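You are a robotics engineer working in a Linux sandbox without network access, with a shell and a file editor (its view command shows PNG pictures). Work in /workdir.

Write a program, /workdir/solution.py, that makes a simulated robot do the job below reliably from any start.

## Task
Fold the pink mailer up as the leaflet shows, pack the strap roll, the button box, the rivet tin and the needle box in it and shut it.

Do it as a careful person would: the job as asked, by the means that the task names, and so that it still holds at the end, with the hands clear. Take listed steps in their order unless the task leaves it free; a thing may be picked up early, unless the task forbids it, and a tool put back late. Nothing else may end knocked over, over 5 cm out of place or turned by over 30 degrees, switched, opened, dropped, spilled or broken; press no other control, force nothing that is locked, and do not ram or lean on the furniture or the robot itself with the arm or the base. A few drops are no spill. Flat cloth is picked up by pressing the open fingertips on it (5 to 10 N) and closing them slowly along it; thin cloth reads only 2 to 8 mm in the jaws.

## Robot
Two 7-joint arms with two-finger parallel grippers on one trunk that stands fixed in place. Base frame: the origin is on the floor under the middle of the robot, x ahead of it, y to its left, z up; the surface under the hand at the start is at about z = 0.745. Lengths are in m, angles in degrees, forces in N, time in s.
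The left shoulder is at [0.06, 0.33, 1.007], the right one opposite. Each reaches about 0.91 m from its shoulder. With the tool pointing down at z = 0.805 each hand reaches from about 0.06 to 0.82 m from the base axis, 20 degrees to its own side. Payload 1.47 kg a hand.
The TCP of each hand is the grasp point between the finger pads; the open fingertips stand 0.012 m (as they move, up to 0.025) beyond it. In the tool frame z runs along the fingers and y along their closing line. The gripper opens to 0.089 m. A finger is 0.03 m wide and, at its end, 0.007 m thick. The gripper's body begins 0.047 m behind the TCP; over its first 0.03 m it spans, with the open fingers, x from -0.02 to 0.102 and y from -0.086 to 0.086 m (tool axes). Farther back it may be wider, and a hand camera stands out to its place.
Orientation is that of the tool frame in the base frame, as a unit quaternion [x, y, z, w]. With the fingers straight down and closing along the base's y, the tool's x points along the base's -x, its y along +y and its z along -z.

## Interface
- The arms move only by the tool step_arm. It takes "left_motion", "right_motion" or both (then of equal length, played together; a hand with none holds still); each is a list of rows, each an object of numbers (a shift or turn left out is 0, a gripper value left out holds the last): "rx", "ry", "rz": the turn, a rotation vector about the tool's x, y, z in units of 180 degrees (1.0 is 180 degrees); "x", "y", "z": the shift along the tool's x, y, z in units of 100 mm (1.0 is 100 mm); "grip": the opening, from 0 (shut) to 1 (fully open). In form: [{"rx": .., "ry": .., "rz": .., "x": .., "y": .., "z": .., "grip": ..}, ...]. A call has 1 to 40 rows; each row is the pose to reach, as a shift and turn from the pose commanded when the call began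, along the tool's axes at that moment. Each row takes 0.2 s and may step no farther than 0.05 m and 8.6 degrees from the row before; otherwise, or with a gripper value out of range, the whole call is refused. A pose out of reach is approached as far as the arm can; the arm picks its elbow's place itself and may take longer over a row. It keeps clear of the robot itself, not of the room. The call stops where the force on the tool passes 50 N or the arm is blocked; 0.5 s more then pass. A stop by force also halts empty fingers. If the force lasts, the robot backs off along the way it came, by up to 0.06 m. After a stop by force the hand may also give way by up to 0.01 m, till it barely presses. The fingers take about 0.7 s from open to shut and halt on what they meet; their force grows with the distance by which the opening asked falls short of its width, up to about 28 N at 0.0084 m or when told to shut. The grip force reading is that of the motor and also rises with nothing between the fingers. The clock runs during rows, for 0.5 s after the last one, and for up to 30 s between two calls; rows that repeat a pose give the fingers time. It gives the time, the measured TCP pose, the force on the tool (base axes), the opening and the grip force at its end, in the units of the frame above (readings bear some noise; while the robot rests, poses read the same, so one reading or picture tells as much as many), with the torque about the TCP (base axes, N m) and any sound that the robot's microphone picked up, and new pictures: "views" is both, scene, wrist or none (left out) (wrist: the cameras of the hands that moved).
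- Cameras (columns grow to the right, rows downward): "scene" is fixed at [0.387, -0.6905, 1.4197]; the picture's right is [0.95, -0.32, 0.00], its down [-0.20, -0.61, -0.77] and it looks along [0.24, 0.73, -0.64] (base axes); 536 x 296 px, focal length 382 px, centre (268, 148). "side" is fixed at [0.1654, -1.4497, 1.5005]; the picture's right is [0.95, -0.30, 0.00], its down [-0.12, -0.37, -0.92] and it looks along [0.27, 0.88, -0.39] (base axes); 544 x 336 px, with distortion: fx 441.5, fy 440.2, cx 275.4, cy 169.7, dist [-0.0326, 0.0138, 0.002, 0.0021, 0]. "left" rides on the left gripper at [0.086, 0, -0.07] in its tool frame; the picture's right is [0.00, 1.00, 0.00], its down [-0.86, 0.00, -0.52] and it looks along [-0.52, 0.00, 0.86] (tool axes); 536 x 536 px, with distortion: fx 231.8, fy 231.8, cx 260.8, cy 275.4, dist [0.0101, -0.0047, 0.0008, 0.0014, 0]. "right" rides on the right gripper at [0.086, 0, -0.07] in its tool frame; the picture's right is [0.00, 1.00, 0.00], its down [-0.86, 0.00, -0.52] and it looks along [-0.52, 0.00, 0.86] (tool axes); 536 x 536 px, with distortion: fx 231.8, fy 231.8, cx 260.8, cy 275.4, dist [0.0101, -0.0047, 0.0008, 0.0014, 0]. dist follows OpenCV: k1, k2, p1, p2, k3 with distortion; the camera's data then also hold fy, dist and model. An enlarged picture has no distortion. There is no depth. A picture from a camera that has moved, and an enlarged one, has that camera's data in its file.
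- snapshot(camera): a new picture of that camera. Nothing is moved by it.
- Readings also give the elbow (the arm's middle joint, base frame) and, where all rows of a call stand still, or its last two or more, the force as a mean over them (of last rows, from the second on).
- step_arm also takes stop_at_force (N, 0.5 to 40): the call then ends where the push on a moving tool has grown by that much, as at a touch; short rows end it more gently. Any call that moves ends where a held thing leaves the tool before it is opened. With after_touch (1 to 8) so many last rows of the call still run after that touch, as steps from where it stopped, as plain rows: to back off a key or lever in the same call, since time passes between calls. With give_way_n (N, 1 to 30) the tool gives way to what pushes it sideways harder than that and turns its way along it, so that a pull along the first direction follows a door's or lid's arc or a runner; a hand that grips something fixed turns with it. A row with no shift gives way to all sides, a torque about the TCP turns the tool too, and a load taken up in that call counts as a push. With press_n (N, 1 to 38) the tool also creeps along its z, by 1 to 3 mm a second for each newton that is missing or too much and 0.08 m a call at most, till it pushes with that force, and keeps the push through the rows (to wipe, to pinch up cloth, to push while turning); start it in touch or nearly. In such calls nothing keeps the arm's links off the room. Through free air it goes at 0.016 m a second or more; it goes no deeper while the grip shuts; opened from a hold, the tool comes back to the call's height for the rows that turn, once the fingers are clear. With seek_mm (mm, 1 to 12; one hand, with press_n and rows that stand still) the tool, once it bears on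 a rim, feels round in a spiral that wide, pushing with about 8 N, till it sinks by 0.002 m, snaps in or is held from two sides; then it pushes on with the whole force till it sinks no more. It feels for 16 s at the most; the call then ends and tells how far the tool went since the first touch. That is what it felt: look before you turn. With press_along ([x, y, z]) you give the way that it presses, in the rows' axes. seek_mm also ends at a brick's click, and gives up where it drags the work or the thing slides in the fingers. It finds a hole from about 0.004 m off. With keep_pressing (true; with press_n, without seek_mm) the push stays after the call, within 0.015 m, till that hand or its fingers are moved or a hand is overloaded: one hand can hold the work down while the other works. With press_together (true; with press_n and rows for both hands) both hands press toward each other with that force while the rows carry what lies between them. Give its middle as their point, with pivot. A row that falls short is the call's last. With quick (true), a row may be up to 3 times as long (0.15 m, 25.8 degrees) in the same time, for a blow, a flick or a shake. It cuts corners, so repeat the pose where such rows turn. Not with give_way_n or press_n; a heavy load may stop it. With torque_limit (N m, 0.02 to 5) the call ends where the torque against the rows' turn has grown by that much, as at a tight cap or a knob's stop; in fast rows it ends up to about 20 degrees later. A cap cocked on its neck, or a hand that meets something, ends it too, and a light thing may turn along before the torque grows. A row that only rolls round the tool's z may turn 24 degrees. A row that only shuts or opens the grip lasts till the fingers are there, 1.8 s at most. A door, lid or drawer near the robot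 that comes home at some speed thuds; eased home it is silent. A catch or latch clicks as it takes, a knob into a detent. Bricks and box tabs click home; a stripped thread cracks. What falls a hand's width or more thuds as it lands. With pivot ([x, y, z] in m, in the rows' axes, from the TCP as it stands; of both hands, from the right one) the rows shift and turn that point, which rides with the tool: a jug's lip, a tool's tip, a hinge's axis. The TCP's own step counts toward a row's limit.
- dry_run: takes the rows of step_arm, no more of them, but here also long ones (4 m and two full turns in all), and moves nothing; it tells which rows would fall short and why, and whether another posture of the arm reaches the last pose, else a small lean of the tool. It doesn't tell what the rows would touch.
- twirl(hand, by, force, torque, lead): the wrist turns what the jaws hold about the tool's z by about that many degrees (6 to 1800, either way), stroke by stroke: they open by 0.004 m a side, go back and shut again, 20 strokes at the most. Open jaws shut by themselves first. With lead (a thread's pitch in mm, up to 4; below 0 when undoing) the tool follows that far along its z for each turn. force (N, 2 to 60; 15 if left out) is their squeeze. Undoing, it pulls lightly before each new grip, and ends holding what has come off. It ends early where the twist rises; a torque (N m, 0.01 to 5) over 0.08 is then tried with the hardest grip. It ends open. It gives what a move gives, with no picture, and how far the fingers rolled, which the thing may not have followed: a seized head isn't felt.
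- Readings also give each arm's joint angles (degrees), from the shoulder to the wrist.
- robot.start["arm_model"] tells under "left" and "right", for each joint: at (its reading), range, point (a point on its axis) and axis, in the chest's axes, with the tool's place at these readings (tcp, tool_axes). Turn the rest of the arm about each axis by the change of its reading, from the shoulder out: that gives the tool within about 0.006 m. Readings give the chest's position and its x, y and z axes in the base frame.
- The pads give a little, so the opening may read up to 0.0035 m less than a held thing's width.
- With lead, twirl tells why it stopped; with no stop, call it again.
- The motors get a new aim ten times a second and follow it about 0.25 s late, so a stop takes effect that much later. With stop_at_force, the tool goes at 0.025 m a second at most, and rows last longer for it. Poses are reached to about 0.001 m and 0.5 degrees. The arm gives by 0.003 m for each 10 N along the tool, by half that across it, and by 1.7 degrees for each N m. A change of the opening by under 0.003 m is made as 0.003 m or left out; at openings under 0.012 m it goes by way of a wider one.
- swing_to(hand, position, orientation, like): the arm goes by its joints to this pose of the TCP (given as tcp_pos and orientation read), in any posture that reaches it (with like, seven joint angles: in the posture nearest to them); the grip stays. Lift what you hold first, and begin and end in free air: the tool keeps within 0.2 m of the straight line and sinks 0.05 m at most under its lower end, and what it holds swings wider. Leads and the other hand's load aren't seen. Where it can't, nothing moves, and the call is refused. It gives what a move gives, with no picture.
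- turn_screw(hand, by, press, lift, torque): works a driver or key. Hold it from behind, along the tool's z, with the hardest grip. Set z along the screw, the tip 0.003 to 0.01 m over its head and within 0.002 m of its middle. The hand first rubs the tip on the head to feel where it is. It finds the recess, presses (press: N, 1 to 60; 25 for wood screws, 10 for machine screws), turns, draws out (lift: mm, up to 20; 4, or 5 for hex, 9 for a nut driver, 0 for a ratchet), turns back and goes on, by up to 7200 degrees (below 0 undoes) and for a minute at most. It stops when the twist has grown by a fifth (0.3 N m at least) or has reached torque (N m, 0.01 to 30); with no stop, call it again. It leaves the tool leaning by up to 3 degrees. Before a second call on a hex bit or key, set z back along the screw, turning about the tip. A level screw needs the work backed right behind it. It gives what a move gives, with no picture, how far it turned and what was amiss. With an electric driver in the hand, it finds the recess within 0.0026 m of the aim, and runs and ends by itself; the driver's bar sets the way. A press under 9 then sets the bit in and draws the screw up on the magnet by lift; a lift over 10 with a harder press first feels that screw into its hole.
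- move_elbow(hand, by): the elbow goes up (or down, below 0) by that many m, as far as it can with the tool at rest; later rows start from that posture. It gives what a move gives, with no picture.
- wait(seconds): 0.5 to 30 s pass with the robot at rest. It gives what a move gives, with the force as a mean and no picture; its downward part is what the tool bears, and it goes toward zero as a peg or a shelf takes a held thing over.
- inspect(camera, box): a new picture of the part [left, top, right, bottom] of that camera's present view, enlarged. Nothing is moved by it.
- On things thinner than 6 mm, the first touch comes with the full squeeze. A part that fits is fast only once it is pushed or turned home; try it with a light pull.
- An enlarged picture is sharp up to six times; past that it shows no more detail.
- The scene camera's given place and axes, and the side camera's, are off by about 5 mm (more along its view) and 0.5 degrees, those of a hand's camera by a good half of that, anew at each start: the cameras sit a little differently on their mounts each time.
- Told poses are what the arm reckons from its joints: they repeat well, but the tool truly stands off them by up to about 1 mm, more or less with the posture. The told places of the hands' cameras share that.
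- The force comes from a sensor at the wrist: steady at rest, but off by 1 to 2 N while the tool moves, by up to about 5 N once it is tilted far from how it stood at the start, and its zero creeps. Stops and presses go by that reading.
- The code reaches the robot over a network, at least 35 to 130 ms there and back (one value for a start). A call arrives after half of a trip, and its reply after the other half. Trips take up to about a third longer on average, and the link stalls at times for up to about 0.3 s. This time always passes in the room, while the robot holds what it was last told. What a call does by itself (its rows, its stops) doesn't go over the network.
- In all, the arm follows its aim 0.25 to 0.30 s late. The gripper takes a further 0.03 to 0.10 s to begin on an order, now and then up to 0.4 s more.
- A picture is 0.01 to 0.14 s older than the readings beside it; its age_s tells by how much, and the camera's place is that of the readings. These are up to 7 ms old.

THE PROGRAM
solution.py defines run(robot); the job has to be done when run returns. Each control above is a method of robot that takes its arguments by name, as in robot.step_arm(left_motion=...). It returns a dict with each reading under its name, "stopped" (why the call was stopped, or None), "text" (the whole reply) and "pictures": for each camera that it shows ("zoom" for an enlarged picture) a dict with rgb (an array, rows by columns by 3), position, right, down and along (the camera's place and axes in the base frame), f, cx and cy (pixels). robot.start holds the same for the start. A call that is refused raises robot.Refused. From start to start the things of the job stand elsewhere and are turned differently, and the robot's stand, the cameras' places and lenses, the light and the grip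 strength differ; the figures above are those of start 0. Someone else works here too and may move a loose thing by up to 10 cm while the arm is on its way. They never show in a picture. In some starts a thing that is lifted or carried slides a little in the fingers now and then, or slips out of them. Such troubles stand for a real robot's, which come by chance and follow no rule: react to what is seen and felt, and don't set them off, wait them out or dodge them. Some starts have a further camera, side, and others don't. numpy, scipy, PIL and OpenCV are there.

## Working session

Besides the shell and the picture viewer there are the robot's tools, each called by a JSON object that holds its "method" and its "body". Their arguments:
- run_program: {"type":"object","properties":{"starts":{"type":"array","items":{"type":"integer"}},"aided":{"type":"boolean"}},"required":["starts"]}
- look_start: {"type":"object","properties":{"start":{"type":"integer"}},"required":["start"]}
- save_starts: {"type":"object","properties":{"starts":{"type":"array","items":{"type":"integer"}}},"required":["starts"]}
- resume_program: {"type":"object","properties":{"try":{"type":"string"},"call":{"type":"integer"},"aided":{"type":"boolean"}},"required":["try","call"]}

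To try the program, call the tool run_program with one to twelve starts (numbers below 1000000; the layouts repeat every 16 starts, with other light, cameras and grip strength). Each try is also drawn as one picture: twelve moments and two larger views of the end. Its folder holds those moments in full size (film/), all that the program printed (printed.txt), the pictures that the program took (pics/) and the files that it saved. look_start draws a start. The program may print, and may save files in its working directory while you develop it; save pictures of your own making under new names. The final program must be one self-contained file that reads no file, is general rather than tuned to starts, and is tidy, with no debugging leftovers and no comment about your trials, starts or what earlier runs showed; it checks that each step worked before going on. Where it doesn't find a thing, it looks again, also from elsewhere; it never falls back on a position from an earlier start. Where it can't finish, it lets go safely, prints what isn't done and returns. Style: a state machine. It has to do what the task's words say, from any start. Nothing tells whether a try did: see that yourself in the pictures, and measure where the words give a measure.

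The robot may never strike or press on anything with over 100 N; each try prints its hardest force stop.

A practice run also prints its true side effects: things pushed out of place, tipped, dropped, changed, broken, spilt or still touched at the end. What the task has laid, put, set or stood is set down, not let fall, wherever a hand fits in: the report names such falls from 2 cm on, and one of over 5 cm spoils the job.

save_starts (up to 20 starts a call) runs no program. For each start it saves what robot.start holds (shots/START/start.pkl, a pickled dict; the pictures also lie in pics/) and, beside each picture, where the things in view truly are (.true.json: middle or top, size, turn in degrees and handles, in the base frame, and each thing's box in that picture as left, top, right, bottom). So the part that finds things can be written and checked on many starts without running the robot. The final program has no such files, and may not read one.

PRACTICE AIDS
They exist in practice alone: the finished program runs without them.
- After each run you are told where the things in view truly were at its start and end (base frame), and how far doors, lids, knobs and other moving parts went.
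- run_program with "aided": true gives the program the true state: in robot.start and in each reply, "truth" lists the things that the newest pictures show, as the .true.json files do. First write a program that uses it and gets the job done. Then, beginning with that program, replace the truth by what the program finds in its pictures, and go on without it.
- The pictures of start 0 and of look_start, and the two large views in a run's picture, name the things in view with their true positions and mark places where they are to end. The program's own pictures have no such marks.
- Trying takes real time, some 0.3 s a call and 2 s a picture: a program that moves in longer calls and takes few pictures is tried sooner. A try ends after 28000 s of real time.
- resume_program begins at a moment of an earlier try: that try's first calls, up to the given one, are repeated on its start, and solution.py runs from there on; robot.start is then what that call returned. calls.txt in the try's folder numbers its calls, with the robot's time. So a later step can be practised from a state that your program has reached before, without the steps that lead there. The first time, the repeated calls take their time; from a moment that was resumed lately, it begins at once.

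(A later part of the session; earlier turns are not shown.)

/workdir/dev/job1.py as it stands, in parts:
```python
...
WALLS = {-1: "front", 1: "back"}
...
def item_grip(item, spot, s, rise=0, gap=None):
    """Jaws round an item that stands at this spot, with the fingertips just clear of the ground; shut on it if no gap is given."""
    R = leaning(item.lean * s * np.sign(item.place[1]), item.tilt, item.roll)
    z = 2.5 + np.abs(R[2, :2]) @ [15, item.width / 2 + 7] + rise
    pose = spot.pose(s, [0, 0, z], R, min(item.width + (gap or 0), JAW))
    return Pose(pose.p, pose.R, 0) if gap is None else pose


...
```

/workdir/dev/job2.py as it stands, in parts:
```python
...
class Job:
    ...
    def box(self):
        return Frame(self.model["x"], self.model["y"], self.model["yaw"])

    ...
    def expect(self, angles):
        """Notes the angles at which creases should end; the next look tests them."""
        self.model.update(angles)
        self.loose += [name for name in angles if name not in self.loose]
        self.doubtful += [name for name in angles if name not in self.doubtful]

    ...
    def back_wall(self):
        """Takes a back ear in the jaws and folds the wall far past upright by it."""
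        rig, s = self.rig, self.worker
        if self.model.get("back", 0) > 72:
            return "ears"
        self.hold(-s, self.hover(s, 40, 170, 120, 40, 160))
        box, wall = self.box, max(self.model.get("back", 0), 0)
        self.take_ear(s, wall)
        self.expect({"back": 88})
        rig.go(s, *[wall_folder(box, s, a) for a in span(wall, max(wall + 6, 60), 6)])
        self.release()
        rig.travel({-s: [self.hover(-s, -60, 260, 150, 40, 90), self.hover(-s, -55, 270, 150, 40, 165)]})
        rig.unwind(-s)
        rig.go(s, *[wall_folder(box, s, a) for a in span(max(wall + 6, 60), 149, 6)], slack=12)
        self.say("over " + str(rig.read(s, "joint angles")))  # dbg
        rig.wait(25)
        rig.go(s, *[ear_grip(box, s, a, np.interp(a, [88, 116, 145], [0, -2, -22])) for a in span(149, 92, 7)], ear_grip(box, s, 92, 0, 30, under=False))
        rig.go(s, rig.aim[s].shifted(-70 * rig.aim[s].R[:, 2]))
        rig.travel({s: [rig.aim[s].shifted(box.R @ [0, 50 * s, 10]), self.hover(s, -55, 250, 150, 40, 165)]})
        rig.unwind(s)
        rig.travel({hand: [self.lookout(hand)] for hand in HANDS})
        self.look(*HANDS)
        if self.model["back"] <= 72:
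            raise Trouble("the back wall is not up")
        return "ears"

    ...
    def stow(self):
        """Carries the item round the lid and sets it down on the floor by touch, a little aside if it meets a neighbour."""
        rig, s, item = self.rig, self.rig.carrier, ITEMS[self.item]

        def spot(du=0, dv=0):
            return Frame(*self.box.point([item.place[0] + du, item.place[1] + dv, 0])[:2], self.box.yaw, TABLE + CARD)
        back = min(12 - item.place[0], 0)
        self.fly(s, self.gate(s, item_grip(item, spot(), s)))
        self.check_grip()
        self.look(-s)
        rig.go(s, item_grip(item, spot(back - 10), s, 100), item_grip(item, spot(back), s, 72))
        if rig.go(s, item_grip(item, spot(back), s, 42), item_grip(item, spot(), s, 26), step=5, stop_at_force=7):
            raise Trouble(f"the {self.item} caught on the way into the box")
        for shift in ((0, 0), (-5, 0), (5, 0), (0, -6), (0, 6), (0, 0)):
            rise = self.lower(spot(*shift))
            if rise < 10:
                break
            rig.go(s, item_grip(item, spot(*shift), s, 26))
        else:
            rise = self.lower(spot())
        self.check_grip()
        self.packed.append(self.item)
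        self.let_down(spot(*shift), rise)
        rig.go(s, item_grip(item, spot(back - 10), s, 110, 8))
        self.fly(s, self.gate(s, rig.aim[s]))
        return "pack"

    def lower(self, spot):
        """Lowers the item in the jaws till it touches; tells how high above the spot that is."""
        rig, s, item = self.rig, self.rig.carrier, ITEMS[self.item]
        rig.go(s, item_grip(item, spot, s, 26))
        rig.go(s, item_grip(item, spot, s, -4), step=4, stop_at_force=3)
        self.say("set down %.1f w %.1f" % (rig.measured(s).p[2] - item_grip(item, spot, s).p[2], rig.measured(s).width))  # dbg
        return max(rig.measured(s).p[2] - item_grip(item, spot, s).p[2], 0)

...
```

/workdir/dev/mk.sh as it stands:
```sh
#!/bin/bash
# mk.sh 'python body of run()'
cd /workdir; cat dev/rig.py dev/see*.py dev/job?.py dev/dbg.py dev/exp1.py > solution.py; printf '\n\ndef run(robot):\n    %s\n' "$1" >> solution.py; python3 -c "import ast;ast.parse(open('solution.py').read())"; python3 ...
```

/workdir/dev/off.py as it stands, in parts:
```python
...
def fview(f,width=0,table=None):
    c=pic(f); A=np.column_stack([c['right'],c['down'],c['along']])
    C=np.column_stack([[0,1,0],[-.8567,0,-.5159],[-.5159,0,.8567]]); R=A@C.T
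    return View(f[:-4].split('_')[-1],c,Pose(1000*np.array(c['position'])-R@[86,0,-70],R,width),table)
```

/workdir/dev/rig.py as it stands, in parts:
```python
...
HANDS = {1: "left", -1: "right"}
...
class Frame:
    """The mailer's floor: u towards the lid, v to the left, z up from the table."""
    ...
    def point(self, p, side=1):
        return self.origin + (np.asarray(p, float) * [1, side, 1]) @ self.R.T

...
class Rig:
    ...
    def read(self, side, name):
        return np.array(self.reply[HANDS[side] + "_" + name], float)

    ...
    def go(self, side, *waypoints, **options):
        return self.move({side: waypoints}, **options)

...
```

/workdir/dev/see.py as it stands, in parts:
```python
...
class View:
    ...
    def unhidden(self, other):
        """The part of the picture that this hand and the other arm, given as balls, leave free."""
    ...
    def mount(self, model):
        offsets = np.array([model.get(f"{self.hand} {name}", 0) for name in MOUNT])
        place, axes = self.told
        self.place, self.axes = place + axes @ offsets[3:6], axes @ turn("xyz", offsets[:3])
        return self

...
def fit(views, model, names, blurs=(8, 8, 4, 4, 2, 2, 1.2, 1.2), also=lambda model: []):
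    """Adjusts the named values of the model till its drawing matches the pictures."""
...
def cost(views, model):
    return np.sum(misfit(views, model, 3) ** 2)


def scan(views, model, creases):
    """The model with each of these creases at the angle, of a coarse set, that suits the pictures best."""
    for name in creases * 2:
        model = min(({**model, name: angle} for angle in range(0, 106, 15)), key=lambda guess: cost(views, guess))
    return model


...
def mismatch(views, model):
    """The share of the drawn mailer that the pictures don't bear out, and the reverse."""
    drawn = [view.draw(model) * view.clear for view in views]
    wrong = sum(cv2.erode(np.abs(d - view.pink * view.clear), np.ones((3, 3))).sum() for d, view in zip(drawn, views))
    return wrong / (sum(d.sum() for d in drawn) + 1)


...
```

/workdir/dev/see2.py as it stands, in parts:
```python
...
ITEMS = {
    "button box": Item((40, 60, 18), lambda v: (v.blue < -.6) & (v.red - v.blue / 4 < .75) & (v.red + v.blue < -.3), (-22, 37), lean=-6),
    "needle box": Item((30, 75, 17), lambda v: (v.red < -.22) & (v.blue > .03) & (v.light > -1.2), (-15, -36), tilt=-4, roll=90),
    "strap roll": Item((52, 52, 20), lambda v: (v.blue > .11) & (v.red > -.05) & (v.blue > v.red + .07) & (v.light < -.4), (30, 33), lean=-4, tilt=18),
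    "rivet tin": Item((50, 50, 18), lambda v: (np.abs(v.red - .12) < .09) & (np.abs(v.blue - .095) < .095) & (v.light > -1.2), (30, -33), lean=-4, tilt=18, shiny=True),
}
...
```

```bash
            s, item = rig.carrier, ITEMS[self.item]
            if self.box.local(rig.aim[s].p, s)[1] < 235:
                rig.go(s, rig.aim[s].shifted(self.box.R @ [-12, 0, max(TABLE + 125 - rig.aim[s].p[2], 0)]))
                self.fly(s, self.gate(s, rig.aim[s]))
            self.fly(s, item_grip(item, self.taken, s, 105))
            self.let_down(self.taken, self.lower(self.taken))
            self.spots[self.item] = self.taken
        rig.carrier = None
        for s in sorted(HANDS, key=lambda s: s == self.holder):
            if s == self.holder:
                self.release()
            self.withdraw(s)

    def withdraw(self, s):
        """Opens a little, backs off along the fingers and goes to free air beside the box."""
        rig, now, free = self.rig, self.rig.measured(s), self.hover(s, -55, 260, 180, 40, 110)
        rig.resync(s)
        opened = now.shifted(0, min(now.width + 12, JAW) if now.width > 1.5 else 0)
        away = np.clip(TABLE + 200 - now.p[2], 0, 75) if now.R[2, 2] < -.5 else 75
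        rig.go(s, opened, opened, opened.shifted(-away * now.R[:, 2]), slack=np.inf)
        rig.go(s, Pose(free.p, upright(now), opened.width), slack=np.inf)
        rig.swing(s, free)

    def give_up(self):
        try:
            if self.goal:
                self.let_go()
        except (Trouble, self.robot.Refused) as trouble:
            print(f"The hands could not be drawn clear: {trouble}")
        left = list(STEPS)[list(STEPS).index(self.pending):]
        unpacked = ", ".join(name for name in ITEMS if name not in self.packed)
        print("Not done: " + "; ".join(f"packing the {unpacked}" if step == "pack" and unpacked else STEPS[step] for step in left) + ".")
        return "done"


def run(robot):
    job, state = Job(robot), "survey"
    while state != "done":
        try:
            state = getattr(job, state)()
        except (Trouble, robot.Refused) as trouble:
            print(f"{state}: {trouble}")
            state = job.setback(state)
E
python3 - <<'E'
s=open('/workdir/dev/job1.py').read()
s=s.replace('''def item_grip(''','''def side_presser(box, s, z):
    """Shut fingers over the top of a rolled side wall."""
    return box.pose(s, [-31, 94.5, z + 3], leaning(0, 12, 180), 0)


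def item_grip(''')
s=s.replace('''def tuck_driver(box, s, lid, tuck, reach, tilt=0, width=80, gap=0):''','''def tuck_driver(box, s, lid, tuck, tilt=0, width=80, gap=0):''').replace("lid_chain(lid, tuck, 120, reach)","lid_chain(lid, tuck, 120, 31)")
open('/workdir/dev/job1.py','w').write(s)
s=open('/workdir/dev/dbg.py').read()
s=s.replace(""",self.rig.heard[getattr(self,'told',0):],file=open('log.txt','a')); self.told=len(self.rig.heard)""",""",' '.join(_HEARD),file=open('log.txt','a')); _HEARD.clear()""")
s=s.replace("def _T(r):","_HEARD=[]\ndef _T(r):")
s=s.replace("""_view=Job.view
def _view2(self,s,reply=None,**k):
    if reply is None:
        reply=self.robot.snapshot(camera=HANDS[s])
        if 'truth' in reply: self.rig.reply={**self.rig.reply,'truth':reply['truth']}
    return _view(self,s,reply,**k)
Job.view=_view2
""","")
s=s.replace("""            if name in('step_arm','move_elbow','swing_to'):""","""            _HEARD.extend(l[:150] for l in r['text'].split('\\n') if re.search('heard|left the tool',l))
            if name=='snapshot' and 'truth' in r: s.job.rig.reply={**s.job.rig.reply,'truth':r['truth']}
            if name in('step_arm','move_elbow','swing_to'):""")
s=s.replace("    job=Job(robot)\n","    job=robot.job=Job(robot)\n")
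s=s.replace("job.rig.aim=init.pop('aim',job.rig.aim)","job.rig.aim=init.pop('aim',job.rig.aim); job.rig.carrier=init.pop('carrier',None)")
s=s.replace("dict(d,aim=_plain(job.rig.aim),","dict(d,carrier=job.rig.carrier,aim=_plain(job.rig.aim),")
s=s[:s.index("def drive(")]+'''def drive(robot,state='survey',until='done',init=None,hook=None):
    job=make(robot,init); seen={}
    if hook: hook(job)
    while state not in(until,'done'):
        print('==',state,'%.1f'%job.rig.reply['time'],file=open('log.txt','a'))
        seen[state]=seen.get(state,0)+1; _dump(job,state+(str(seen[state]) if seen[state]>1 else ''))
        try: state=getattr(job,state)()
        except (Trouble,robot.Refused) as e:
            print('%.0f'%job.rig.reply['time'],state,'TROUBLE',str(e)[:200]); job.say('TROUBLE '+str(e)[:200])
            for c in('left','right','scene'): robot.snapshot(camera=c)
            state=job.setback(state)
    _dump(job,state)
    return job
'''
open('/workdir/dev/dbg.py','w').write(s)
s=open('/workdir/dev/fake.py').read()
s=s.replace("""        if job.model.get('front')==15: job.model['front']=23
""","""        if job.model.get('front')==15: job.model['front']=23
        job.doubtful=[]
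""")
s=s.replace("""job.rig.heard=type('H',(),dict(count=lambda s,x,c=iter(range(9999)):next(c),__add__=lambda s,o:s))()""","job.pinched=lambda s:True; job.gripped=lambda:True; job.model['front']=0; job.inside=lambda sp:job.item is None")
s=s.replace("r=dict(stopped=stopped,text='',","r=dict(stopped=stopped,text='click',")
s=s.replace("'as much as was asked' if stop_at_force else None","'as much as was asked' if stop_at_force and stop_at_force<6 else None")
s=s.replace("job.spread(Frame(BLANK[i][0]+25,BLANK[i][1],0),150,200)","job.spread(BLANK[i][0]+25,BLANK[i][1],200)")
s=s.replace("G={}; exec(","G={'print':lambda *a:None}; exec(")
open('/workdir/dev/fake.py','w').write(s)
E
python3 dev/fake.py 0 5; dev/mk.sh 'drive(robot)'; wc -l solution.py
```

```text
0 t=426 el 3 [34, 37] l J3 -25..69 sw -10..57 r J3 -14..65 sw -6..25 maxy 0.578 {'lim': 1, 'jump': 1}
5 t=432 el 7 [70, 46, 90] l J3 -168..34 sw -24..22 r J3 -22..70 sw -8..60 maxy 0.398 {'err': 1, 'lim': 4, 'jump': 2}
1452 solution.py
```

```bash
cd /workdir; python3 - <<'E'
s=open('dev/job2.py').read()
s=s.replace('''        self.expect({"back": 88})
''','''        self.expect({"back": 88, **{f"{hand} {end} ear": 0 for hand in HANDS.values() for end in WALLS.values()}})
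''')
s=s.replace('''                break
            rig.go(s, item_grip(item, spot(*shift), s, 26))
        else:
            rise = self.lower(spot())
''','''                break
''')
open('dev/job2.py','w').write(s)
E
cat > dev/t9.py <<'E'
import sys; sys.path.insert(0,'/workdir/dev')
from off import *
exec(open('/workdir/dev/see2.py').read())
def rich(x):
    if isinstance(x,tuple) and x and x[0]=='arr': return np.array(x[1],np.float32)
    if isinstance(x,dict): return {k:rich(v) for k,v in x.items()}
    return x
for run in('055_start0','056_start0'):
    st=rich(eval(open(f'/workdir/runs/{run}/state_shut.txt').read()))
    fs=[sorted(glob.glob(f'/workdir/runs/{run}/pics/*_{h}.png'))[-1] for h in('left','right')]
    views=[fview(f,40,st['tables'][h]) for f,h in zip(fs,('left','right'))]
    m={**st['model'],'lid':90,'tuck':90}; box=Frame(m['x'],m['y'],m['yaw'])
    for v in views:
        v.mount(m); v.clear=v.unhidden([(box.point([*it.place,12]), max(it.size)/2+6) for it in ITEMS.values()])
    place=['x','y','yaw']; loose=['front','back','lid','tuck']
    ref=lambda g: fit(views,fit(views,g,place,(8,4)),place+loose,(6,4,3,2,1.5))
    t=time.time(); a=ref(m); t1=time.time(); g=scan(views,m,['lid','tuck']); t2=time.time(); b=ref(g)
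    print(run,g['lid'],g['tuck'],'%.1f %.1f'%(t1-t,t2-t1))
    for x in(a,b): print('  ',{k:round(x[k]) for k in place+loose},round(cost(views,x)),round(mismatch(views,x),2))
E
python3 dev/t9.py
```

```text
055_start0 45 60 0.5 0.1
   {'x': 486, 'y': 68, 'yaw': -3, 'front': 92, 'back': 90, 'lid': 74, 'tuck': 99} 14909 0.56
   {'x': 486, 'y': 69, 'yaw': -3, 'front': 91, 'back': 91, 'lid': 57, 'tuck': 42} 1555 0.04
056_start0 75 90 0.4 0.1
   {'x': 482, 'y': 72, 'yaw': -3, 'front': 90, 'back': 90, 'lid': 91, 'tuck': 91} 577 0.03
   {'x': 482, 'y': 71, 'yaw': -3, 'front': 92, 'back': 89, 'lid': 91, 'tuck': 101} 537 0.03
```

```bash
cd /workdir; python3 dev/fake.py 1 | cut -c1-100; dev/mk.sh 'drive(robot)'
```

```text
1 t=431 el 9 [3, 40] l J3 -37..105 sw -27..19 r J3 -54..72 sw -11..62 maxy 0.386 {'lim': 3, 'jump': 
```

{"method": "run_program", "body": {"starts": [1,2,3,4,7,8,10,11], "aided": true}}

```text
start 1: the program ran to its end; ended at 434 s after 246 calls; force stops 2, the hardest at 56 N; side effects: none; picture: runs/058_start1/film.png
truly, at the start (base frame, m): pink mailer middle [0.422, 0.03, 0.746], turned -85.0 degrees; strap roll middle [0.502, 0.355, 0.76], turned -93.0 degrees; pink mailer inside top [0.426, 0.03, 0.748], turned -85.0 degrees; button box middle [0.412, 0.365, 0.759], turned -99.0 degrees; rivet tin middle [0.503, -0.32, 0.759], turned -67.0 degrees; needle box middle [0.418, -0.35, 0.758], turned -73.0 degrees; pink mailer right inner wall middle [0.437, -0.169, 0.746], turned to 0.0 degrees (shut 90.0, open 0.0); pink mailer right wall top middle [0.435, -0.135, 0.746], turned to 0.0 degrees (shut 90.0, open 0.0); pink mailer right outer wall middle [0.432, -0.1, 0.746], turned to 0.0 degrees (shut 90.0, open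 0.0); pink mailer right back ear middle [0.523, -0.085, 0.746], turned to 0.0 degrees (shut 90.0, open 0.0); pink mailer right front ear middle [0.34, -0.1, 0.746], turned to -0.0 degrees (shut 90.0, open 0.0); notions tray middle [0.461, -0.335, 0.75], turned -70.0 degrees; pink mailer right lid wing middle [0.615, -0.066, 0.746], turned to 0.0 degrees (shut 90.0, open 0.0); pink mailer left wall top middle [0.409, 0.194, 0.746], turned to 0.0 degrees (shut 90.0, open 0.0); pink mailer left inner wall middle [0.406, 0.228, 0.746], turned to 0.0 degrees (shut 90.0, open 0.0); pink mailer left outer wall middle [0.411, 0.159, 0.746], turned to 0.0 degrees (shut 90.0, open 0.0)
truly, at the end (base frame, m): pink mailer middle [0.488, 0.009, 0.746], turned -88.0 degrees; strap roll middle [0.502, 0.355, 0.76], turned -93.0 degrees; pink mailer inside top [0.492, 0.009, 0.748], turned -88.0 degrees; button box middle [0.412, 0.365, 0.759], turned -99.0 degrees; rivet tin middle [0.503, -0.32, 0.759], turned -67.0 degrees; needle box middle [0.418, -0.35, 0.758], turned -73.0 degrees; pink mailer right inner wall middle [0.492, -0.117, 0.817], turned to 58.0 degrees (shut 90.0, open 0.0); pink mailer right wall top middle [0.492, -0.138, 0.791], turned to 35.5 degrees (shut 90.0, open 0.0); pink mailer right lid wing middle [0.552, -0.1, 0.87], turned to 0.0 degrees (shut 90.0, open 0.0); notions tray middle [0.461, -0.335, 0.75], turned -70.0 degrees; trim tray middle [0.457, 0.36, 0.75], turned -96.0 degrees; pink mailer left lid wing middle [0.546, 0.121, 0.87], turned to 1.2 degrees (shut 90.0, open 0.0); pink mailer right outer wall middle [0.492, -0.113, 0.767], turned to 41.0 degrees (shut 90.0, open 0.0); pink mailer right front ear middle [0.457, -0.088, 0.776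], turned to 87.5 degrees (shut 90.0, open 0.0); pink mailer left wall top middle [0.486, 0.104, 0.81], turned to 88.6 degrees (shut 90.0, open 0.0); pink mailer left front ear middle [0.452, 0.103, 0.776], turned to 89.5 degrees (shut 90.0, open 0.0)
truly, parts that move: pink mailer right inner wall turns from 90 (shut) to 0 (open) degrees: 0 at the start, 0 to 104.4 on the way, 58 at the end; pink mailer right wall top turns from 90 (shut) to 0 (open) degrees: 0 at the start, 0 to 98.6 on the way, 35.5 at the end; pink mailer right outer wall turns from 90 (shut) to 0 (open) degrees: 0 at the start, 0 to 90.4 on the way, 41 at the end; pink mailer right back ear turns from 90 (shut) to 0 (open) degrees: 0 at the start, -22 to 149.3 on the way, 86.7 at the end; pink mailer right front ear turns from 90 (shut) to 0 (open) degrees: -0 at the start, -0.1 to 157.5 on the way, 87.5 at the end; pink mailer right lid wing turns from 90 (shut) to 0 (open) degrees: 0 at the start, 0 to 0 on the way, 0 at the end; pink mailer left wall top turns from 90 (shut) to 0 (open) degrees: 0 at the start, 0 to 91 on the way, 88.6 at the end; pink mailer left inner wall turns from 90 (shut) to 0 (open) degrees: 0 at the start, 0 to 109.8 on the way, 90.8 at the end
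270 sides TROUBLE the tabs of a side wall do not click in
339 sides TROUBLE the tabs of a side wall do not click in
   SHORT stopped in row 15 (right hand): the force on the tool passed its limit at 56 N (the readings are from after the stop); the commanded pose is now the measured one [array([  45.,    4.,   -8.,  147.,   61.,   20., -104.]), array([ -3.,   2.,  35., 146.,  26.,  16.,   2.])] [array([0.9, 2.4, 0.7]), array([-1.7, -4.1,  9.8])]
386 sides TROUBLE a hand ran into something
   SHORT stopped in row 5 (left hand): the force on the tool passed its limit at 50 N (the readings are from after the stop); the commanded pose is now the measured one [array([ 19.,   0.,  16., 148.,  53.,  23., -98.]), array([-23.,   9.,  28., 142.,  50.,  41., -41.])] [array([-0.8,  1.4,  4.7]), array([0.5, 0.5, 1.4])]
422 sides TROUBLE a hand ran into something
Not done: rolling the side walls over; packing the button box, needle box, strap roll, rivet tin; checking the contents; folding the lid's wings; folding the tuck flap; shutting the lid.

start 2: the program ran to its end; ended at 491 s after 267 calls; force stops 0; side effects: none; picture: runs/058_start2/film.png
truly, at the start (base frame, m): pink mailer middle [0.436, 0.052, 0.746], turned -107.0 degrees; strap roll middle [0.542, 0.392, 0.76], turned -82.0 degrees; pink mailer inside top [0.44, 0.051, 0.748], turned -107.0 degrees; button box middle [0.452, 0.384, 0.759], turned -88.0 degrees; rivet tin middle [0.551, -0.307, 0.759], turned -69.0 degrees; needle box middle [0.466, -0.335, 0.758], turned -75.0 degrees; pink mailer right inner wall middle [0.379, -0.139, 0.746], turned to 0.0 degrees (shut 90.0, open 0.0); pink mailer right wall top middle [0.389, -0.106, 0.746], turned to 0.0 degrees (shut 90.0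, open 0.0); pink mailer right back ear middle [0.489, -0.092, 0.746], turned to 0.0 degrees (shut 90.0, open 0.0); pink mailer right outer wall middle [0.399, -0.073, 0.746], turned to 0.0 degrees (shut 90.0, open 0.0); pink mailer left inner wall middle [0.493, 0.243, 0.746], turned to 0.0 degrees (shut 90.0, open 0.0); pink mailer left wall top middle [0.483, 0.21, 0.746], turned to 0.0 degrees (shut 90.0, open 0.0); pink mailer left outer wall middle [0.473, 0.176, 0.746], turned to 0.0 degrees (shut 90.0, open 0.0); pink mailer left front ear middle [0.383, 0.195, 0.746], turned to -0.0 degrees (shut 90.0, open 0.0); pink mailer right lid wing middle [0.582, -0.107, 0.746], turned to 0.0 degrees (shut 90.0, open 0.0); trim tray middle [0.497, 0.388, 0.75], turned -85.0 degrees
truly, at the end (base frame, m): pink mailer middle [0.487, 0.035, 0.746], turned -86.0 degrees; strap roll middle [0.542, 0.392, 0.76], turned -82.0 degrees; pink mailer inside top [0.491, 0.035, 0.748], turned -86.0 degrees; button box middle [0.452, 0.384, 0.759], turned -88.0 degrees; rivet tin middle [0.551, -0.307, 0.759], turned -69.0 degrees; needle box middle [0.466, -0.335, 0.758], turned -75.0 degrees; pink mailer right inner wall middle [0.495, -0.091, 0.816], turned to 35.8 degrees (shut 90.0, open 0.0); pink mailer left lid wing middle [0.543, 0.149, 0.87], turned to 1.1 degrees (shut 90.0, open 0.0); pink mailer right wall top middle [0.497, -0.112, 0.789], turned to 57.2 degrees (shut 90.0, open 0.0); pink mailer right lid wing middle [0.557, -0.071, 0.87], turned to 0.7 degrees (shut 90.0, open 0.0); pink mailer left wall top middle [0.481, 0.13, 0.809], turned to 92.2 degrees (shut 90.0, open 0.0); notions tray middle [0.508, -0.321, 0.75], turned -72.0 degrees; pink mailer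 left front ear middle [0.446, 0.127, 0.778], turned to 89.5 degrees (shut 90.0, open 0.0); trim tray middle [0.497, 0.388, 0.75], turned -85.0 degrees; pink mailer right outer wall middle [0.495, -0.088, 0.766], turned to 38.3 degrees (shut 90.0, open 0.0); pink mailer left outer wall middle [0.481, 0.133, 0.778], turned to 89.6 degrees (shut 90.0, open 0.0)
truly, parts that move: pink mailer right inner wall turns from 90 (shut) to 0 (open) degrees: 0 at the start, 0 to 62.8 on the way, 35.8 at the end; pink mailer right wall top turns from 90 (shut) to 0 (open) degrees: 0 at the start, 0 to 99.5 on the way, 57.2 at the end; pink mailer right back ear turns from 90 (shut) to 0 (open) degrees: 0 at the start, -23.4 to 149.2 on the way, 99 at the end; pink mailer right outer wall turns from 90 (shut) to 0 (open) degrees: 0 at the start, 0 to 90.4 on the way, 38.3 at the end; pink mailer left inner wall turns from 90 (shut) to 0 (open) degrees: 0 at the start, 0 to 109.1 on the way, 87.1 at the end; pink mailer left wall top turns from 90 (shut) to 0 (open) degrees: 0 at the start, 0 to 96.4 on the way, 92.2 at the end; pink mailer left outer wall turns from 90 (shut) to 0 (open) degrees: 0 at the start, -0.1 to 90.4 on the way, 89.6 at the end; pink mailer left front ear turns from 90 (shut) to 0 (open) degrees: -0 at the start, -0 to 166.8 on the way, 89.5 at the end
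269 sides TROUBLE the tabs of a side wall do not click in
333 sides TROUBLE the tabs of a side wall do not click in
404 sides TROUBLE the tabs of a side wall do not click in
477 sides TROUBLE the tabs of a side wall do not click in
Not done: rolling the side walls over; packing the button box, needle box, strap roll, rivet tin; checking the contents; folding the lid's wings; folding the tuck flap; shutting the lid.

start 3: the program ran to its end; ended at 502 s after 264 calls; force stops 0; side effects: none; picture: runs/058_start3/film.png
truly, at the start (base frame, m): pink mailer middle [0.449, -0.065, 0.746], turned -57.0 degrees; strap roll middle [0.55, 0.288, 0.76], turned -72.0 degrees; pink mailer inside top [0.453, -0.063, 0.748], turned -57.0 degrees; button box middle [0.463, 0.264, 0.759], turned -77.0 degrees; rivet tin middle [0.552, -0.401, 0.759], turned -74.0 degrees; needle box middle [0.464, -0.421, 0.758], turned -80.0 degrees; pink mailer left back ear middle [0.461, 0.088, 0.746], turned to 0.0 degrees (shut 90.0, open 0.0); pink mailer left inner wall middle [0.342, 0.103, 0.746], turned to 0.0 degrees (shut 90.0, open 0.0); pink mailer left wall top middle [0.361, 0.074, 0.746], turned to 0.0 degrees (shut 90.0, open 0.0); pink mailer left lid wing middle [0.546, 0.128, 0.746], turned to 0.0 degrees (shut 90.0, open 0.0); pink mailer left outer wall middle [0.38, 0.045, 0.746], turned to 0.0 degrees (shut 90.0, open 0.0); trim tray middle [0.507, 0.276, 0.75], turned -74.0 degrees; pink mailer back wall middle [0.528, -0.015, 0.746], turned to -0.0 degrees (shut 90.0, open 0.0); pink mailer lid middle [0.605, 0.034, 0.746], turned to -0.0 degrees (shut 90.0, open 0.0); pink mailer left front ear middle [0.306, -0.011, 0.746], turned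 to -0.0 degrees (shut 90.0, open 0.0); pink mailer right front ear middle [0.438, -0.217, 0.746], turned to -0.0 degrees (shut 90.0, open 0.0)
truly, at the end (base frame, m): pink mailer middle [0.493, -0.075, 0.746], turned -86.0 degrees; strap roll middle [0.522, -0.038, 0.758], turned -108.0 degrees; pink mailer inside top [0.497, -0.075, 0.748], turned -86.0 degrees; button box middle [0.469, -0.041, 0.757], turned 94.0 degrees; rivet tin middle [0.53, -0.105, 0.757], turned -24.0 degrees; needle box middle [0.483, -0.112, 0.756], turned -85.0 degrees; pink mailer left wall top middle [0.486, 0.02, 0.81], turned to 87.9 degrees (shut 90.0, open 0.0); pink mailer right wall top middle [0.5, -0.17, 0.81], turned to 86.5 degrees (shut 90.0, open 0.0); pink mailer left front ear middle [0.452, 0.017, 0.777], turned to 89.5 degrees (shut 90.0, open 0.0); pink mailer right front ear middle [0.465, -0.173, 0.777], turned to 89.5 degrees (shut 90.0, open 0.0); notions tray middle [0.505, -0.377, 0.75], turned -77.0 degrees; pink mailer left outer wall middle [0.486, 0.023, 0.778], turned to 89.6 degrees (shut 90.0, open 0.0); pink mailer right outer wall middle [0.5, -0.174, 0.778], turned to 89.6 degrees (shut 90.0, open 0.0); pink mailer left lid wing middle [0.487, 0.009, 0.784], turned to 95.4 degrees (shut 90.0, open 0.0); pink mailer left inner wall middle [0.486, 0.016, 0.779], turned to 91.5 degrees (shut 90.0, open 0.0); pink mailer right lid wing middle [0.499, -0.16, 0.784], turned to 94.5 degrees (shut 90.0, open 0.0)
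truly, parts that move: pink mailer left back ear turns from 90 (shut) to 0 (open) degrees: 0 at the start, -11.7 to 160.9 on the way, 89.6 at the end; pink mailer left inner wall turns from 90 (shut) to 0 (open) degrees: 0 at the start, 0 to 109.5 on the way, 91.5 at the end; pink mailer left wall top turns from 90 (shut) to 0 (open) degrees: 0 at the start, 0 to 88.6 on the way, 87.9 at the end; pink mailer left lid wing turns from 90 (shut) to 0 (open) degrees: 0 at the start, 0 to 166.9 on the way, 95.4 at the end; pink mailer left outer wall turns from 90 (shut) to 0 (open) degrees: 0 at the start, 0 to 90.5 on the way, 89.6 at the end; pink mailer back wall turns from 90 (shut) to 0 (open) degrees: -0 at the start, -0.1 to 146.6 on the way, 91.2 at the end; pink mailer lid turns from 90 (shut) to 0 (open) degrees: -0 at the start, -1.3 to 91 on the way, 91 at the end; pink mailer left front ear turns from 90 (shut) to 0 (open) degrees: -0 at the start, -0.1 to 167 on the way, 89.5 at the end
The mailer is folded, packed and shut.

start 4: the program ran to its end; ended at 509 s after 262 calls; force stops 0; side effects: none; picture: runs/058_start4/film.png
truly, at the start (base frame, m): pink mailer middle [0.556, -0.031, 0.746], turned -85.0 degrees; strap roll middle [0.663, 0.293, 0.76], turned -91.0 degrees; pink mailer inside top [0.56, -0.03, 0.748], turned -85.0 degrees; button box middle [0.573, 0.298, 0.759], turned -96.0 degrees; rivet tin middle [0.657, -0.366, 0.759], turned -65.0 degrees; needle box middle [0.573, -0.4, 0.758], turned -71.0 degrees; pink mailer right front ear middle [0.475, -0.161, 0.746], turned to -0.0 degrees (shut 90.0, open 0.0); pink mailer right wall top middle [0.57, -0.195, 0.746], turned to 0.0 degrees (shut 90.0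, open 0.0); pink mailer right outer wall middle [0.567, -0.16, 0.746], turned to 0.0 degrees (shut 90.0, open 0.0); pink mailer right inner wall middle [0.573, -0.229, 0.746], turned to 0.0 degrees (shut 90.0, open 0.0); pink mailer front wall middle [0.463, -0.039, 0.746], turned to 0.0 degrees (shut 90.0, open 0.0); pink mailer right back ear middle [0.658, -0.145, 0.746], turned to 0.0 degrees (shut 90.0, open 0.0); notions tray middle [0.615, -0.383, 0.75], turned -68.0 degrees; pink mailer left front ear middle [0.453, 0.083, 0.746], turned to -0.0 degrees (shut 90.0, open 0.0); pink mailer back wall middle [0.648, -0.023, 0.746], turned to -0.0 degrees (shut 90.0, open 0.0)
truly, at the end (base frame, m): pink mailer middle [0.467, -0.066, 0.746], turned -84.0 degrees; strap roll middle [0.493, -0.03, 0.758], turned -125.0 degrees; pink mailer inside top [0.471, -0.065, 0.748], turned -84.0 degrees; button box middle [0.438, -0.031, 0.757], turned 96.0 degrees; rivet tin middle [0.498, -0.095, 0.757], turned -21.0 degrees; needle box middle [0.455, -0.102, 0.756], turned -84.0 degrees; pink mailer left wall top middle [0.457, 0.029, 0.81], turned to 88.1 degrees (shut 90.0, open 0.0); pink mailer right wall top middle [0.478, -0.16, 0.81], turned to 87.6 degrees (shut 90.0, open 0.0); pink mailer right front ear middle [0.443, -0.164, 0.777], turned to 89.5 degrees (shut 90.0, open 0.0); pink mailer left front ear middle [0.423, 0.025, 0.777], turned to 89.5 degrees (shut 90.0, open 0.0); pink mailer left outer wall middle [0.457, 0.032, 0.778], turned to 89.6 degrees (shut 90.0, open 0.0); pink mailer right outer wall middle [0.478, -0.164, 0.778], turned to 89.6 degrees (shut 90.0, open 0.0); pink mailer left inner wall middle [0.458, 0.025, 0.779], turned to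 91.2 degrees (shut 90.0, open 0.0); pink mailer left lid wing middle [0.459, 0.018, 0.784], turned to 97.7 degrees (shut 90.0, open 0.0); pink mailer right inner wall middle [0.477, -0.157, 0.779], turned to 91.7 degrees (shut 90.0, open 0.0); pink mailer right lid wing middle [0.477, -0.15, 0.784], turned to 95.4 degrees (shut 90.0, open 0.0)
truly, parts that move: pink mailer right front ear turns from 90 (shut) to 0 (open) degrees: -0 at the start, -0 to 172 on the way, 89.5 at the end; pink mailer right wall top turns from 90 (shut) to 0 (open) degrees: 0 at the start, 0 to 99 on the way, 87.6 at the end; pink mailer right outer wall turns from 90 (shut) to 0 (open) degrees: 0 at the start, 0 to 90.4 on the way, 89.6 at the end; pink mailer right inner wall turns from 90 (shut) to 0 (open) degrees: 0 at the start, 0 to 108.7 on the way, 91.7 at the end; pink mailer front wall turns from 90 (shut) to 0 (open) degrees: 0 at the start, 0 to 133.9 on the way, 89.2 at the end; pink mailer right back ear turns from 90 (shut) to 0 (open) degrees: 0 at the start, -22.4 to 150.6 on the way, 89.6 at the end; pink mailer left front ear turns from 90 (shut) to 0 (open) degrees: -0 at the start, -0 to 166.2 on the way, 89.5 at the end; pink mailer back wall turns from 90 (shut) to 0 (open) degrees: -0 at the start, -0 to 145.4 on the way, 91.2 at the end
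The mailer is folded, packed and shut.

start 7: the program ran to its end; ended at 525 s after 265 calls; force stops 0; side effects: none; picture: runs/058_start7/film.png
truly, at the start (base frame, m): pink mailer middle [0.524, -0.024, 0.746], turned -80.0 degrees; strap roll middle [0.604, 0.308, 0.76], turned -96.0 degrees; pink mailer inside top [0.528, -0.024, 0.748], turned -80.0 degrees; button box middle [0.515, 0.322, 0.759], turned -102.0 degrees; rivet tin middle [0.606, -0.345, 0.759], turned -84.0 degrees; needle box middle [0.516, -0.351, 0.758], turned -89.0 degrees; pink mailer left inner wall middle [0.489, 0.172, 0.746], turned to 0.0 degrees (shut 90.0, open 0.0); pink mailer left wall top middle [0.495, 0.138, 0.746], turned to 0.0 degrees (shut 90.0, open 0.0); pink mailer left front ear middle [0.412, 0.08, 0.746], turned to -0.0 degrees (shut 90.0, open 0.0); pink mailer left outer wall middle [0.501, 0.104, 0.746], turned to 0.0 degrees (shut 90.0, open 0.0); pink mailer left back ear middle [0.592, 0.112, 0.746], turned to 0.0 degrees (shut 90.0, open 0.0); trim tray middle [0.56, 0.315, 0.75], turned -99.0 degrees; pink mailer right front ear middle [0.455, -0.161, 0.746], turned to -0.0 degrees (shut 90.0, open 0.0); pink mailer front wall middle [0.432, -0.041, 0.746], turned to 0.0 degrees (shut 90.0, open 0.0); pink mailer right wall top middle [0.553, -0.187, 0.746], turned to 0.0 degrees (shut 90.0, open 0.0); pink mailer right outer wall middle [0.547, -0.152, 0.746], turned to 0.0 degrees (shut 90.0, open 0.0)
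truly, at the end (base frame, m): pink mailer middle [0.498, -0.02, 0.746], turned -87.0 degrees; strap roll middle [0.528, 0.02, 0.758], turned -133.0 degrees; pink mailer inside top [0.502, -0.019, 0.748], turned -87.0 degrees; button box middle [0.475, 0.019, 0.757], turned 93.0 degrees; rivet tin middle [0.531, -0.052, 0.757], turned -41.0 degrees; needle box middle [0.486, -0.059, 0.756], turned -87.0 degrees; pink mailer right wall top middle [0.503, -0.115, 0.809], turned to 92.2 degrees (shut 90.0, open 0.0); pink mailer left wall top middle [0.492, 0.075, 0.81], turned to 88.5 degrees (shut 90.0, open 0.0); pink mailer right front ear middle [0.468, -0.116, 0.777], turned to 89.5 degrees (shut 90.0, open 0.0); pink mailer left front ear middle [0.458, 0.073, 0.777], turned to 89.5 degrees (shut 90.0, open 0.0); pink mailer right outer wall middle [0.503, -0.118, 0.778], turned to 89.6 degrees (shut 90.0, open 0.0); pink mailer left outer wall middle [0.492, 0.079, 0.778], turned to 89.6 degrees (shut 90.0, open 0.0); pink mailer right lid wing middle [0.502, -0.104, 0.784], turned to 96.6 degrees (shut 90.0, open 0.0); pink mailer right inner wall middle [0.503, -0.111, 0.778], turned to 87.2 degrees (shut 90.0, open 0.0); pink mailer left lid wing middle [0.493, 0.065, 0.784], turned to 95.4 degrees (shut 90.0, open 0.0); pink mailer left inner wall middle [0.493, 0.072, 0.779], turned to 90.9 degrees (shut 90.0, open 0.0)
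truly, parts that move: pink mailer left inner wall turns from 90 (shut) to 0 (open) degrees: 0 at the start, 0 to 109.4 on the way, 90.9 at the end; pink mailer left wall top turns from 90 (shut) to 0 (open) degrees: 0 at the start, 0 to 92.7 on the way, 88.5 at the end; pink mailer left front ear turns from 90 (shut) to 0 (open) degrees: -0 at the start, -0.1 to 167.7 on the way, 89.5 at the end; pink mailer left outer wall turns from 90 (shut) to 0 (open) degrees: 0 at the start, 0 to 90.4 on the way, 89.6 at the end; pink mailer left back ear turns from 90 (shut) to 0 (open) degrees: 0 at the start, -9.8 to 156 on the way, 89.6 at the end; pink mailer right front ear turns from 90 (shut) to 0 (open) degrees: -0 at the start, -0.1 to 160.7 on the way, 89.5 at the end; pink mailer front wall turns from 90 (shut) to 0 (open) degrees: 0 at the start, 0 to 134.1 on the way, 89.2 at the end; pink mailer right wall top turns from 90 (shut) to 0 (open) degrees: 0 at the start, 0 to 99.3 on the way, 92.2 at the end
The mailer is folded, packed and shut.

start 8: the program ran to its end; ended at 533 s after 286 calls; force stops 0; side effects: none; picture: runs/058_start8/film.png
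truly, at the start (base frame, m): pink mailer middle [0.445, -0.045, 0.746], turned -104.0 degrees; strap roll middle [0.545, 0.335, 0.76], turned -70.0 degrees; pink mailer inside top [0.449, -0.046, 0.748], turned -104.0 degrees; button box middle [0.459, 0.308, 0.759], turned -75.0 degrees; rivet tin middle [0.562, -0.34, 0.759], turned -78.0 degrees; needle box middle [0.474, -0.355, 0.758], turned -83.0 degrees; pink mailer right inner wall middle [0.398, -0.239, 0.746], turned to 0.0 degrees (shut 90.0, open 0.0); pink mailer right wall top middle [0.406, -0.206, 0.746], turned to 0.0 degrees (shut 90.0, open 0.0); pink mailer left front ear middle [0.384, 0.095, 0.746], turned to -0.0 degrees (shut 90.0, open 0.0); pink mailer right outer wall middle [0.414, -0.172, 0.746], turned to 0.0 degrees (shut 90.0, open 0.0); pink mailer right back ear middle [0.505, -0.186, 0.746], turned to 0.0 degrees (shut 90.0, open 0.0); notions tray middle [0.518, -0.348, 0.75], turned -80.0 degrees; pink mailer left wall top middle [0.483, 0.115, 0.746], turned to 0.0 degrees (shut 90.0, open 0.0); pink mailer left outer wall middle [0.475, 0.081, 0.746], turned to 0.0 degrees (shut 90.0, open 0.0); pink mailer left inner wall middle [0.491, 0.148, 0.746], turned to 0.0 degrees (shut 90.0, open 0.0); pink mailer right front ear middle [0.327, -0.143, 0.746], turned to -0.0 degrees (shut 90.0, open 0.0)
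truly, at the end (base frame, m): pink mailer middle [0.489, -0.027, 0.746], turned -85.0 degrees; strap roll middle [0.519, 0.014, 0.758], turned -104.0 degrees; pink mailer inside top [0.493, -0.027, 0.748], turned -85.0 degrees; button box middle [0.464, 0.008, 0.757], turned 95.0 degrees; rivet tin middle [0.523, -0.058, 0.757], turned -38.0 degrees; needle box middle [0.476, -0.064, 0.756], turned -86.0 degrees; pink mailer right wall top middle [0.497, -0.122, 0.809], turned to 93.1 degrees (shut 90.0, open 0.0); pink mailer left wall top middle [0.482, 0.068, 0.81], turned to 88.6 degrees (shut 90.0, open 0.0); pink mailer left front ear middle [0.448, 0.065, 0.777], turned to 89.6 degrees (shut 90.0, open 0.0); notions tray middle [0.513, -0.313, 0.75], turned -83.0 degrees; pink mailer right front ear middle [0.463, -0.125, 0.777], turned to 89.5 degrees (shut 90.0, open 0.0); pink mailer right outer wall middle [0.497, -0.126, 0.778], turned to 89.6 degrees (shut 90.0, open 0.0); pink mailer left outer wall middle [0.482, 0.071, 0.778], turned to 89.6 degrees (shut 90.0, open 0.0); pink mailer right lid wing middle [0.497, -0.112, 0.784], turned to 95.7 degrees (shut 90.0, open 0.0); pink mailer right inner wall middle [0.497, -0.118, 0.778], turned to 86.3 degrees (shut 90.0, open 0.0); pink mailer left inner wall middle [0.482, 0.064, 0.779], turned to 90.7 degrees (shut 90.0, open 0.0)
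truly, parts that move: pink mailer right inner wall turns from 90 (shut) to 0 (open) degrees: 0 at the start, 0 to 107.5 on the way, 86.3 at the end; pink mailer right wall top turns from 90 (shut) to 0 (open) degrees: 0 at the start, 0 to 99.5 on the way, 93.1 at the end; pink mailer left front ear turns from 90 (shut) to 0 (open) degrees: -0 at the start, -0.1 to 168.3 on the way, 89.6 at the end; pink mailer right outer wall turns from 90 (shut) to 0 (open) degrees: 0 at the start, 0 to 90.4 on the way, 89.6 at the end; pink mailer right back ear turns from 90 (shut) to 0 (open) degrees: 0 at the start, -24.1 to 157.7 on the way, 89.6 at the end; pink mailer left wall top turns from 90 (shut) to 0 (open) degrees: 0 at the start, 0 to 95.2 on the way, 88.6 at the end; pink mailer left outer wall turns from 90 (shut) to 0 (open) degrees: 0 at the start, 0 to 90.4 on the way, 89.6 at the end; pink mailer left inner wall turns from 90 (shut) to 0 (open) degrees: 0 at the start, 0 to 108.9 on the way, 90.7 at the end
26 front_wall TROUBLE the front wall's edge was not felt
The mailer is folded, packed and shut.

start 10: the program ran to its end; ended at 505 s after 267 calls; force stops 0; side effects: none; picture: runs/058_start10/film.png
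truly, at the start (base frame, m): pink mailer middle [0.395, 0.012, 0.746], turned -97.0 degrees; strap roll middle [0.51, 0.338, 0.76], turned -92.0 degrees; pink mailer inside top [0.399, 0.011, 0.748], turned -97.0 degrees; button box middle [0.421, 0.345, 0.759], turned -97.0 degrees; rivet tin middle [0.495, -0.32, 0.759], turned -92.0 degrees; needle box middle [0.406, -0.312, 0.758], turned -97.0 degrees; pink mailer right inner wall middle [0.37, -0.186, 0.746], turned to 0.0 degrees (shut 90.0, open 0.0); pink mailer right wall top middle [0.374, -0.152, 0.746], turned to 0.0 degrees (shut 90.0, open 0.0); pink mailer right back ear middle [0.47, -0.121, 0.746], turned to 0.0 degrees (shut 90.0, open 0.0); pink mailer right outer wall middle [0.378, -0.117, 0.746], turned to 0.0 degrees (shut 90.0, open 0.0); notions tray middle [0.45, -0.316, 0.75], turned -95.0 degrees; pink mailer right lid wing middle [0.565, -0.121, 0.746], turned to 0.0 degrees (shut 90.0, open 0.0); pink mailer right front ear middle [0.288, -0.098, 0.746], turned to -0.0 degrees (shut 90.0, open 0.0); pink mailer left outer wall middle [0.412, 0.141, 0.746], turned to 0.0 degrees (shut 90.0, open 0.0); pink mailer left front ear middle [0.32, 0.145, 0.746], turned to -0.0 degrees (shut 90.0, open 0.0); pink mailer back wall middle [0.487, 0.0, 0.746], turned to -0.0 degrees (shut 90.0, open 0.0)
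truly, at the end (base frame, m): pink mailer middle [0.445, 0.001, 0.746], turned -84.0 degrees; strap roll middle [0.469, 0.04, 0.758], turned -127.0 degrees; pink mailer inside top [0.449, 0.002, 0.748], turned -84.0 degrees; button box middle [0.418, 0.036, 0.757], turned 97.0 degrees; rivet tin middle [0.479, -0.031, 0.757], turned -43.0 degrees; needle box middle [0.434, -0.037, 0.756], turned -84.0 degrees; pink mailer left wall top middle [0.435, 0.096, 0.809], turned to 92.3 degrees (shut 90.0, open 0.0); pink mailer right wall top middle [0.456, -0.093, 0.81], turned to 87.9 degrees (shut 90.0, open 0.0); notions tray middle [0.448, -0.283, 0.75], turned -92.0 degrees; pink mailer left front ear middle [0.401, 0.092, 0.777], turned to 89.5 degrees (shut 90.0, open 0.0); pink mailer right front ear middle [0.422, -0.097, 0.777], turned to 89.5 degrees (shut 90.0, open 0.0); pink mailer left outer wall middle [0.434, 0.099, 0.778], turned to 89.6 degrees (shut 90.0, open 0.0); pink mailer right outer wall middle [0.456, -0.097, 0.778], turned to 89.6 degrees (shut 90.0, open 0.0); pink mailer left lid wing middle [0.436, 0.085, 0.784], turned to 95.9 degrees (shut 90.0, open 0.0); pink mailer left inner wall middle [0.435, 0.092, 0.778], turned to 87.0 degrees (shut 90.0, open 0.0); pink mailer right inner wall middle [0.456, -0.089, 0.779], turned to 91.4 degrees (shut 90.0, open 0.0)
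truly, parts that move: pink mailer right inner wall turns from 90 (shut) to 0 (open) degrees: 0 at the start, 0 to 108.8 on the way, 91.4 at the end; pink mailer right wall top turns from 90 (shut) to 0 (open) degrees: 0 at the start, 0 to 99.1 on the way, 87.9 at the end; pink mailer right back ear turns from 90 (shut) to 0 (open) degrees: 0 at the start, -22.6 to 147.8 on the way, 89.6 at the end; pink mailer right outer wall turns from 90 (shut) to 0 (open) degrees: 0 at the start, 0 to 90.4 on the way, 89.6 at the end; pink mailer right lid wing turns from 90 (shut) to 0 (open) degrees: 0 at the start, 0 to 169 on the way, 95.9 at the end; pink mailer right front ear turns from 90 (shut) to 0 (open) degrees: -0 at the start, -0.1 to 170.2 on the way, 89.5 at the end; pink mailer left outer wall turns from 90 (shut) to 0 (open) degrees: 0 at the start, 0 to 90.5 on the way, 89.6 at the end; pink mailer left front ear turns from 90 (shut) to 0 (open) degrees: -0 at the start, -0.1 to 167.3 on the way, 89.5 at the end
The mailer is folded, packed and shut.

start 11: the program ran to its end; ended at 520 s after 288 calls; force stops 0; side effects: none; picture: runs/058_start11/film.png
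truly, at the start (base frame, m): pink mailer middle [0.476, -0.126, 0.746], turned -111.0 degrees; strap roll middle [0.541, 0.231, 0.76], turned -88.0 degrees; pink mailer inside top [0.48, -0.127, 0.748], turned -111.0 degrees; button box middle [0.451, 0.232, 0.759], turned -93.0 degrees; rivet tin middle [0.566, -0.48, 0.759], turned -77.0 degrees; needle box middle [0.478, -0.497, 0.758], turned -82.0 degrees; pink mailer right wall top middle [0.418, -0.28, 0.746], turned to 0.0 degrees (shut 90.0, open 0.0); pink mailer right outer wall middle [0.43, -0.247, 0.746], turned to 0.0 degrees (shut 90.0, open 0.0); pink mailer right inner wall middle [0.405, -0.312, 0.746], turned to 0.0 degrees (shut 90.0, open 0.0); pink mailer right front ear middle [0.347, -0.207, 0.746], turned to -0.0 degrees (shut 90.0, open 0.0); pink mailer left front ear middle [0.434, 0.021, 0.746], turned to -0.0 degrees (shut 90.0, open 0.0); pink mailer right back ear middle [0.518, -0.273, 0.746], turned to 0.0 degrees (shut 90.0, open 0.0); pink mailer left wall top middle [0.535, 0.029, 0.746], turned to 0.0 degrees (shut 90.0, open 0.0); pink mailer left outer wall middle [0.523, -0.004, 0.746], turned to 0.0 degrees (shut 90.0, open 0.0); pink mailer left inner wall middle [0.547, 0.061, 0.746], turned to 0.0 degrees (shut 90.0, open 0.0); pink mailer front wall middle [0.39, -0.093, 0.746], turned to 0.0 degrees (shut 90.0, open 0.0)
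truly, at the end (base frame, m): pink mailer middle [0.481, -0.119, 0.746], turned -84.0 degrees; strap roll middle [0.505, -0.076, 0.758], turned -127.0 degrees; pink mailer inside top [0.485, -0.118, 0.748], turned -84.0 degrees; button box middle [0.453, -0.082, 0.757], turned 96.0 degrees; rivet tin middle [0.518, -0.147, 0.757], turned -29.0 degrees; needle box middle [0.47, -0.156, 0.756], turned -83.0 degrees; pink mailer right wall top middle [0.492, -0.213, 0.809], turned to 92.3 degrees (shut 90.0, open 0.0); pink mailer left wall top middle [0.471, -0.024, 0.809], turned to 92.0 degrees (shut 90.0, open 0.0); pink mailer right front ear middle [0.457, -0.217, 0.777], turned to 89.5 degrees (shut 90.0, open 0.0); pink mailer left front ear middle [0.436, -0.028, 0.777], turned to 89.5 degrees (shut 90.0, open 0.0); pink mailer right outer wall middle [0.492, -0.217, 0.778], turned to 89.6 degrees (shut 90.0, open 0.0); pink mailer left outer wall middle [0.47, -0.021, 0.778], turned to 89.6 degrees (shut 90.0, open 0.0); pink mailer right lid wing middle [0.491, -0.202, 0.784], turned to 97.1 degrees (shut 90.0, open 0.0); pink mailer right inner wall middle [0.491, -0.21, 0.778], turned to 87.0 degrees (shut 90.0, open 0.0); pink mailer left lid wing middle [0.472, -0.034, 0.784], turned to 94.4 degrees (shut 90.0, open 0.0); pink mailer left inner wall middle [0.471, -0.028, 0.778], turned to 87.4 degrees (shut 90.0, open 0.0)
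truly, parts that move: pink mailer right wall top turns from 90 (shut) to 0 (open) degrees: 0 at the start, 0 to 99.5 on the way, 92.3 at the end; pink mailer right outer wall turns from 90 (shut) to 0 (open) degrees: 0 at the start, 0 to 90.4 on the way, 89.6 at the end; pink mailer right inner wall turns from 90 (shut) to 0 (open) degrees: 0 at the start, 0 to 109.3 on the way, 87 at the end; pink mailer right front ear turns from 90 (shut) to 0 (open) degrees: -0 at the start, -0 to 167.3 on the way, 89.5 at the end; pink mailer left front ear turns from 90 (shut) to 0 (open) degrees: -0 at the start, -0.1 to 165 on the way, 89.5 at the end; pink mailer right back ear turns from 90 (shut) to 0 (open) degrees: 0 at the start, -23.1 to 156.1 on the way, 89.6 at the end; pink mailer left wall top turns from 90 (shut) to 0 (open) degrees: 0 at the start, 0 to 93.7 on the way, 92 at the end; pink mailer left outer wall turns from 90 (shut) to 0 (open) degrees: 0 at the start, 0 to 90.4 on the way, 89.6 at the end
323 fetch TROUBLE the strap roll is not in the jaws
The mailer is folded, packed and shut.
```

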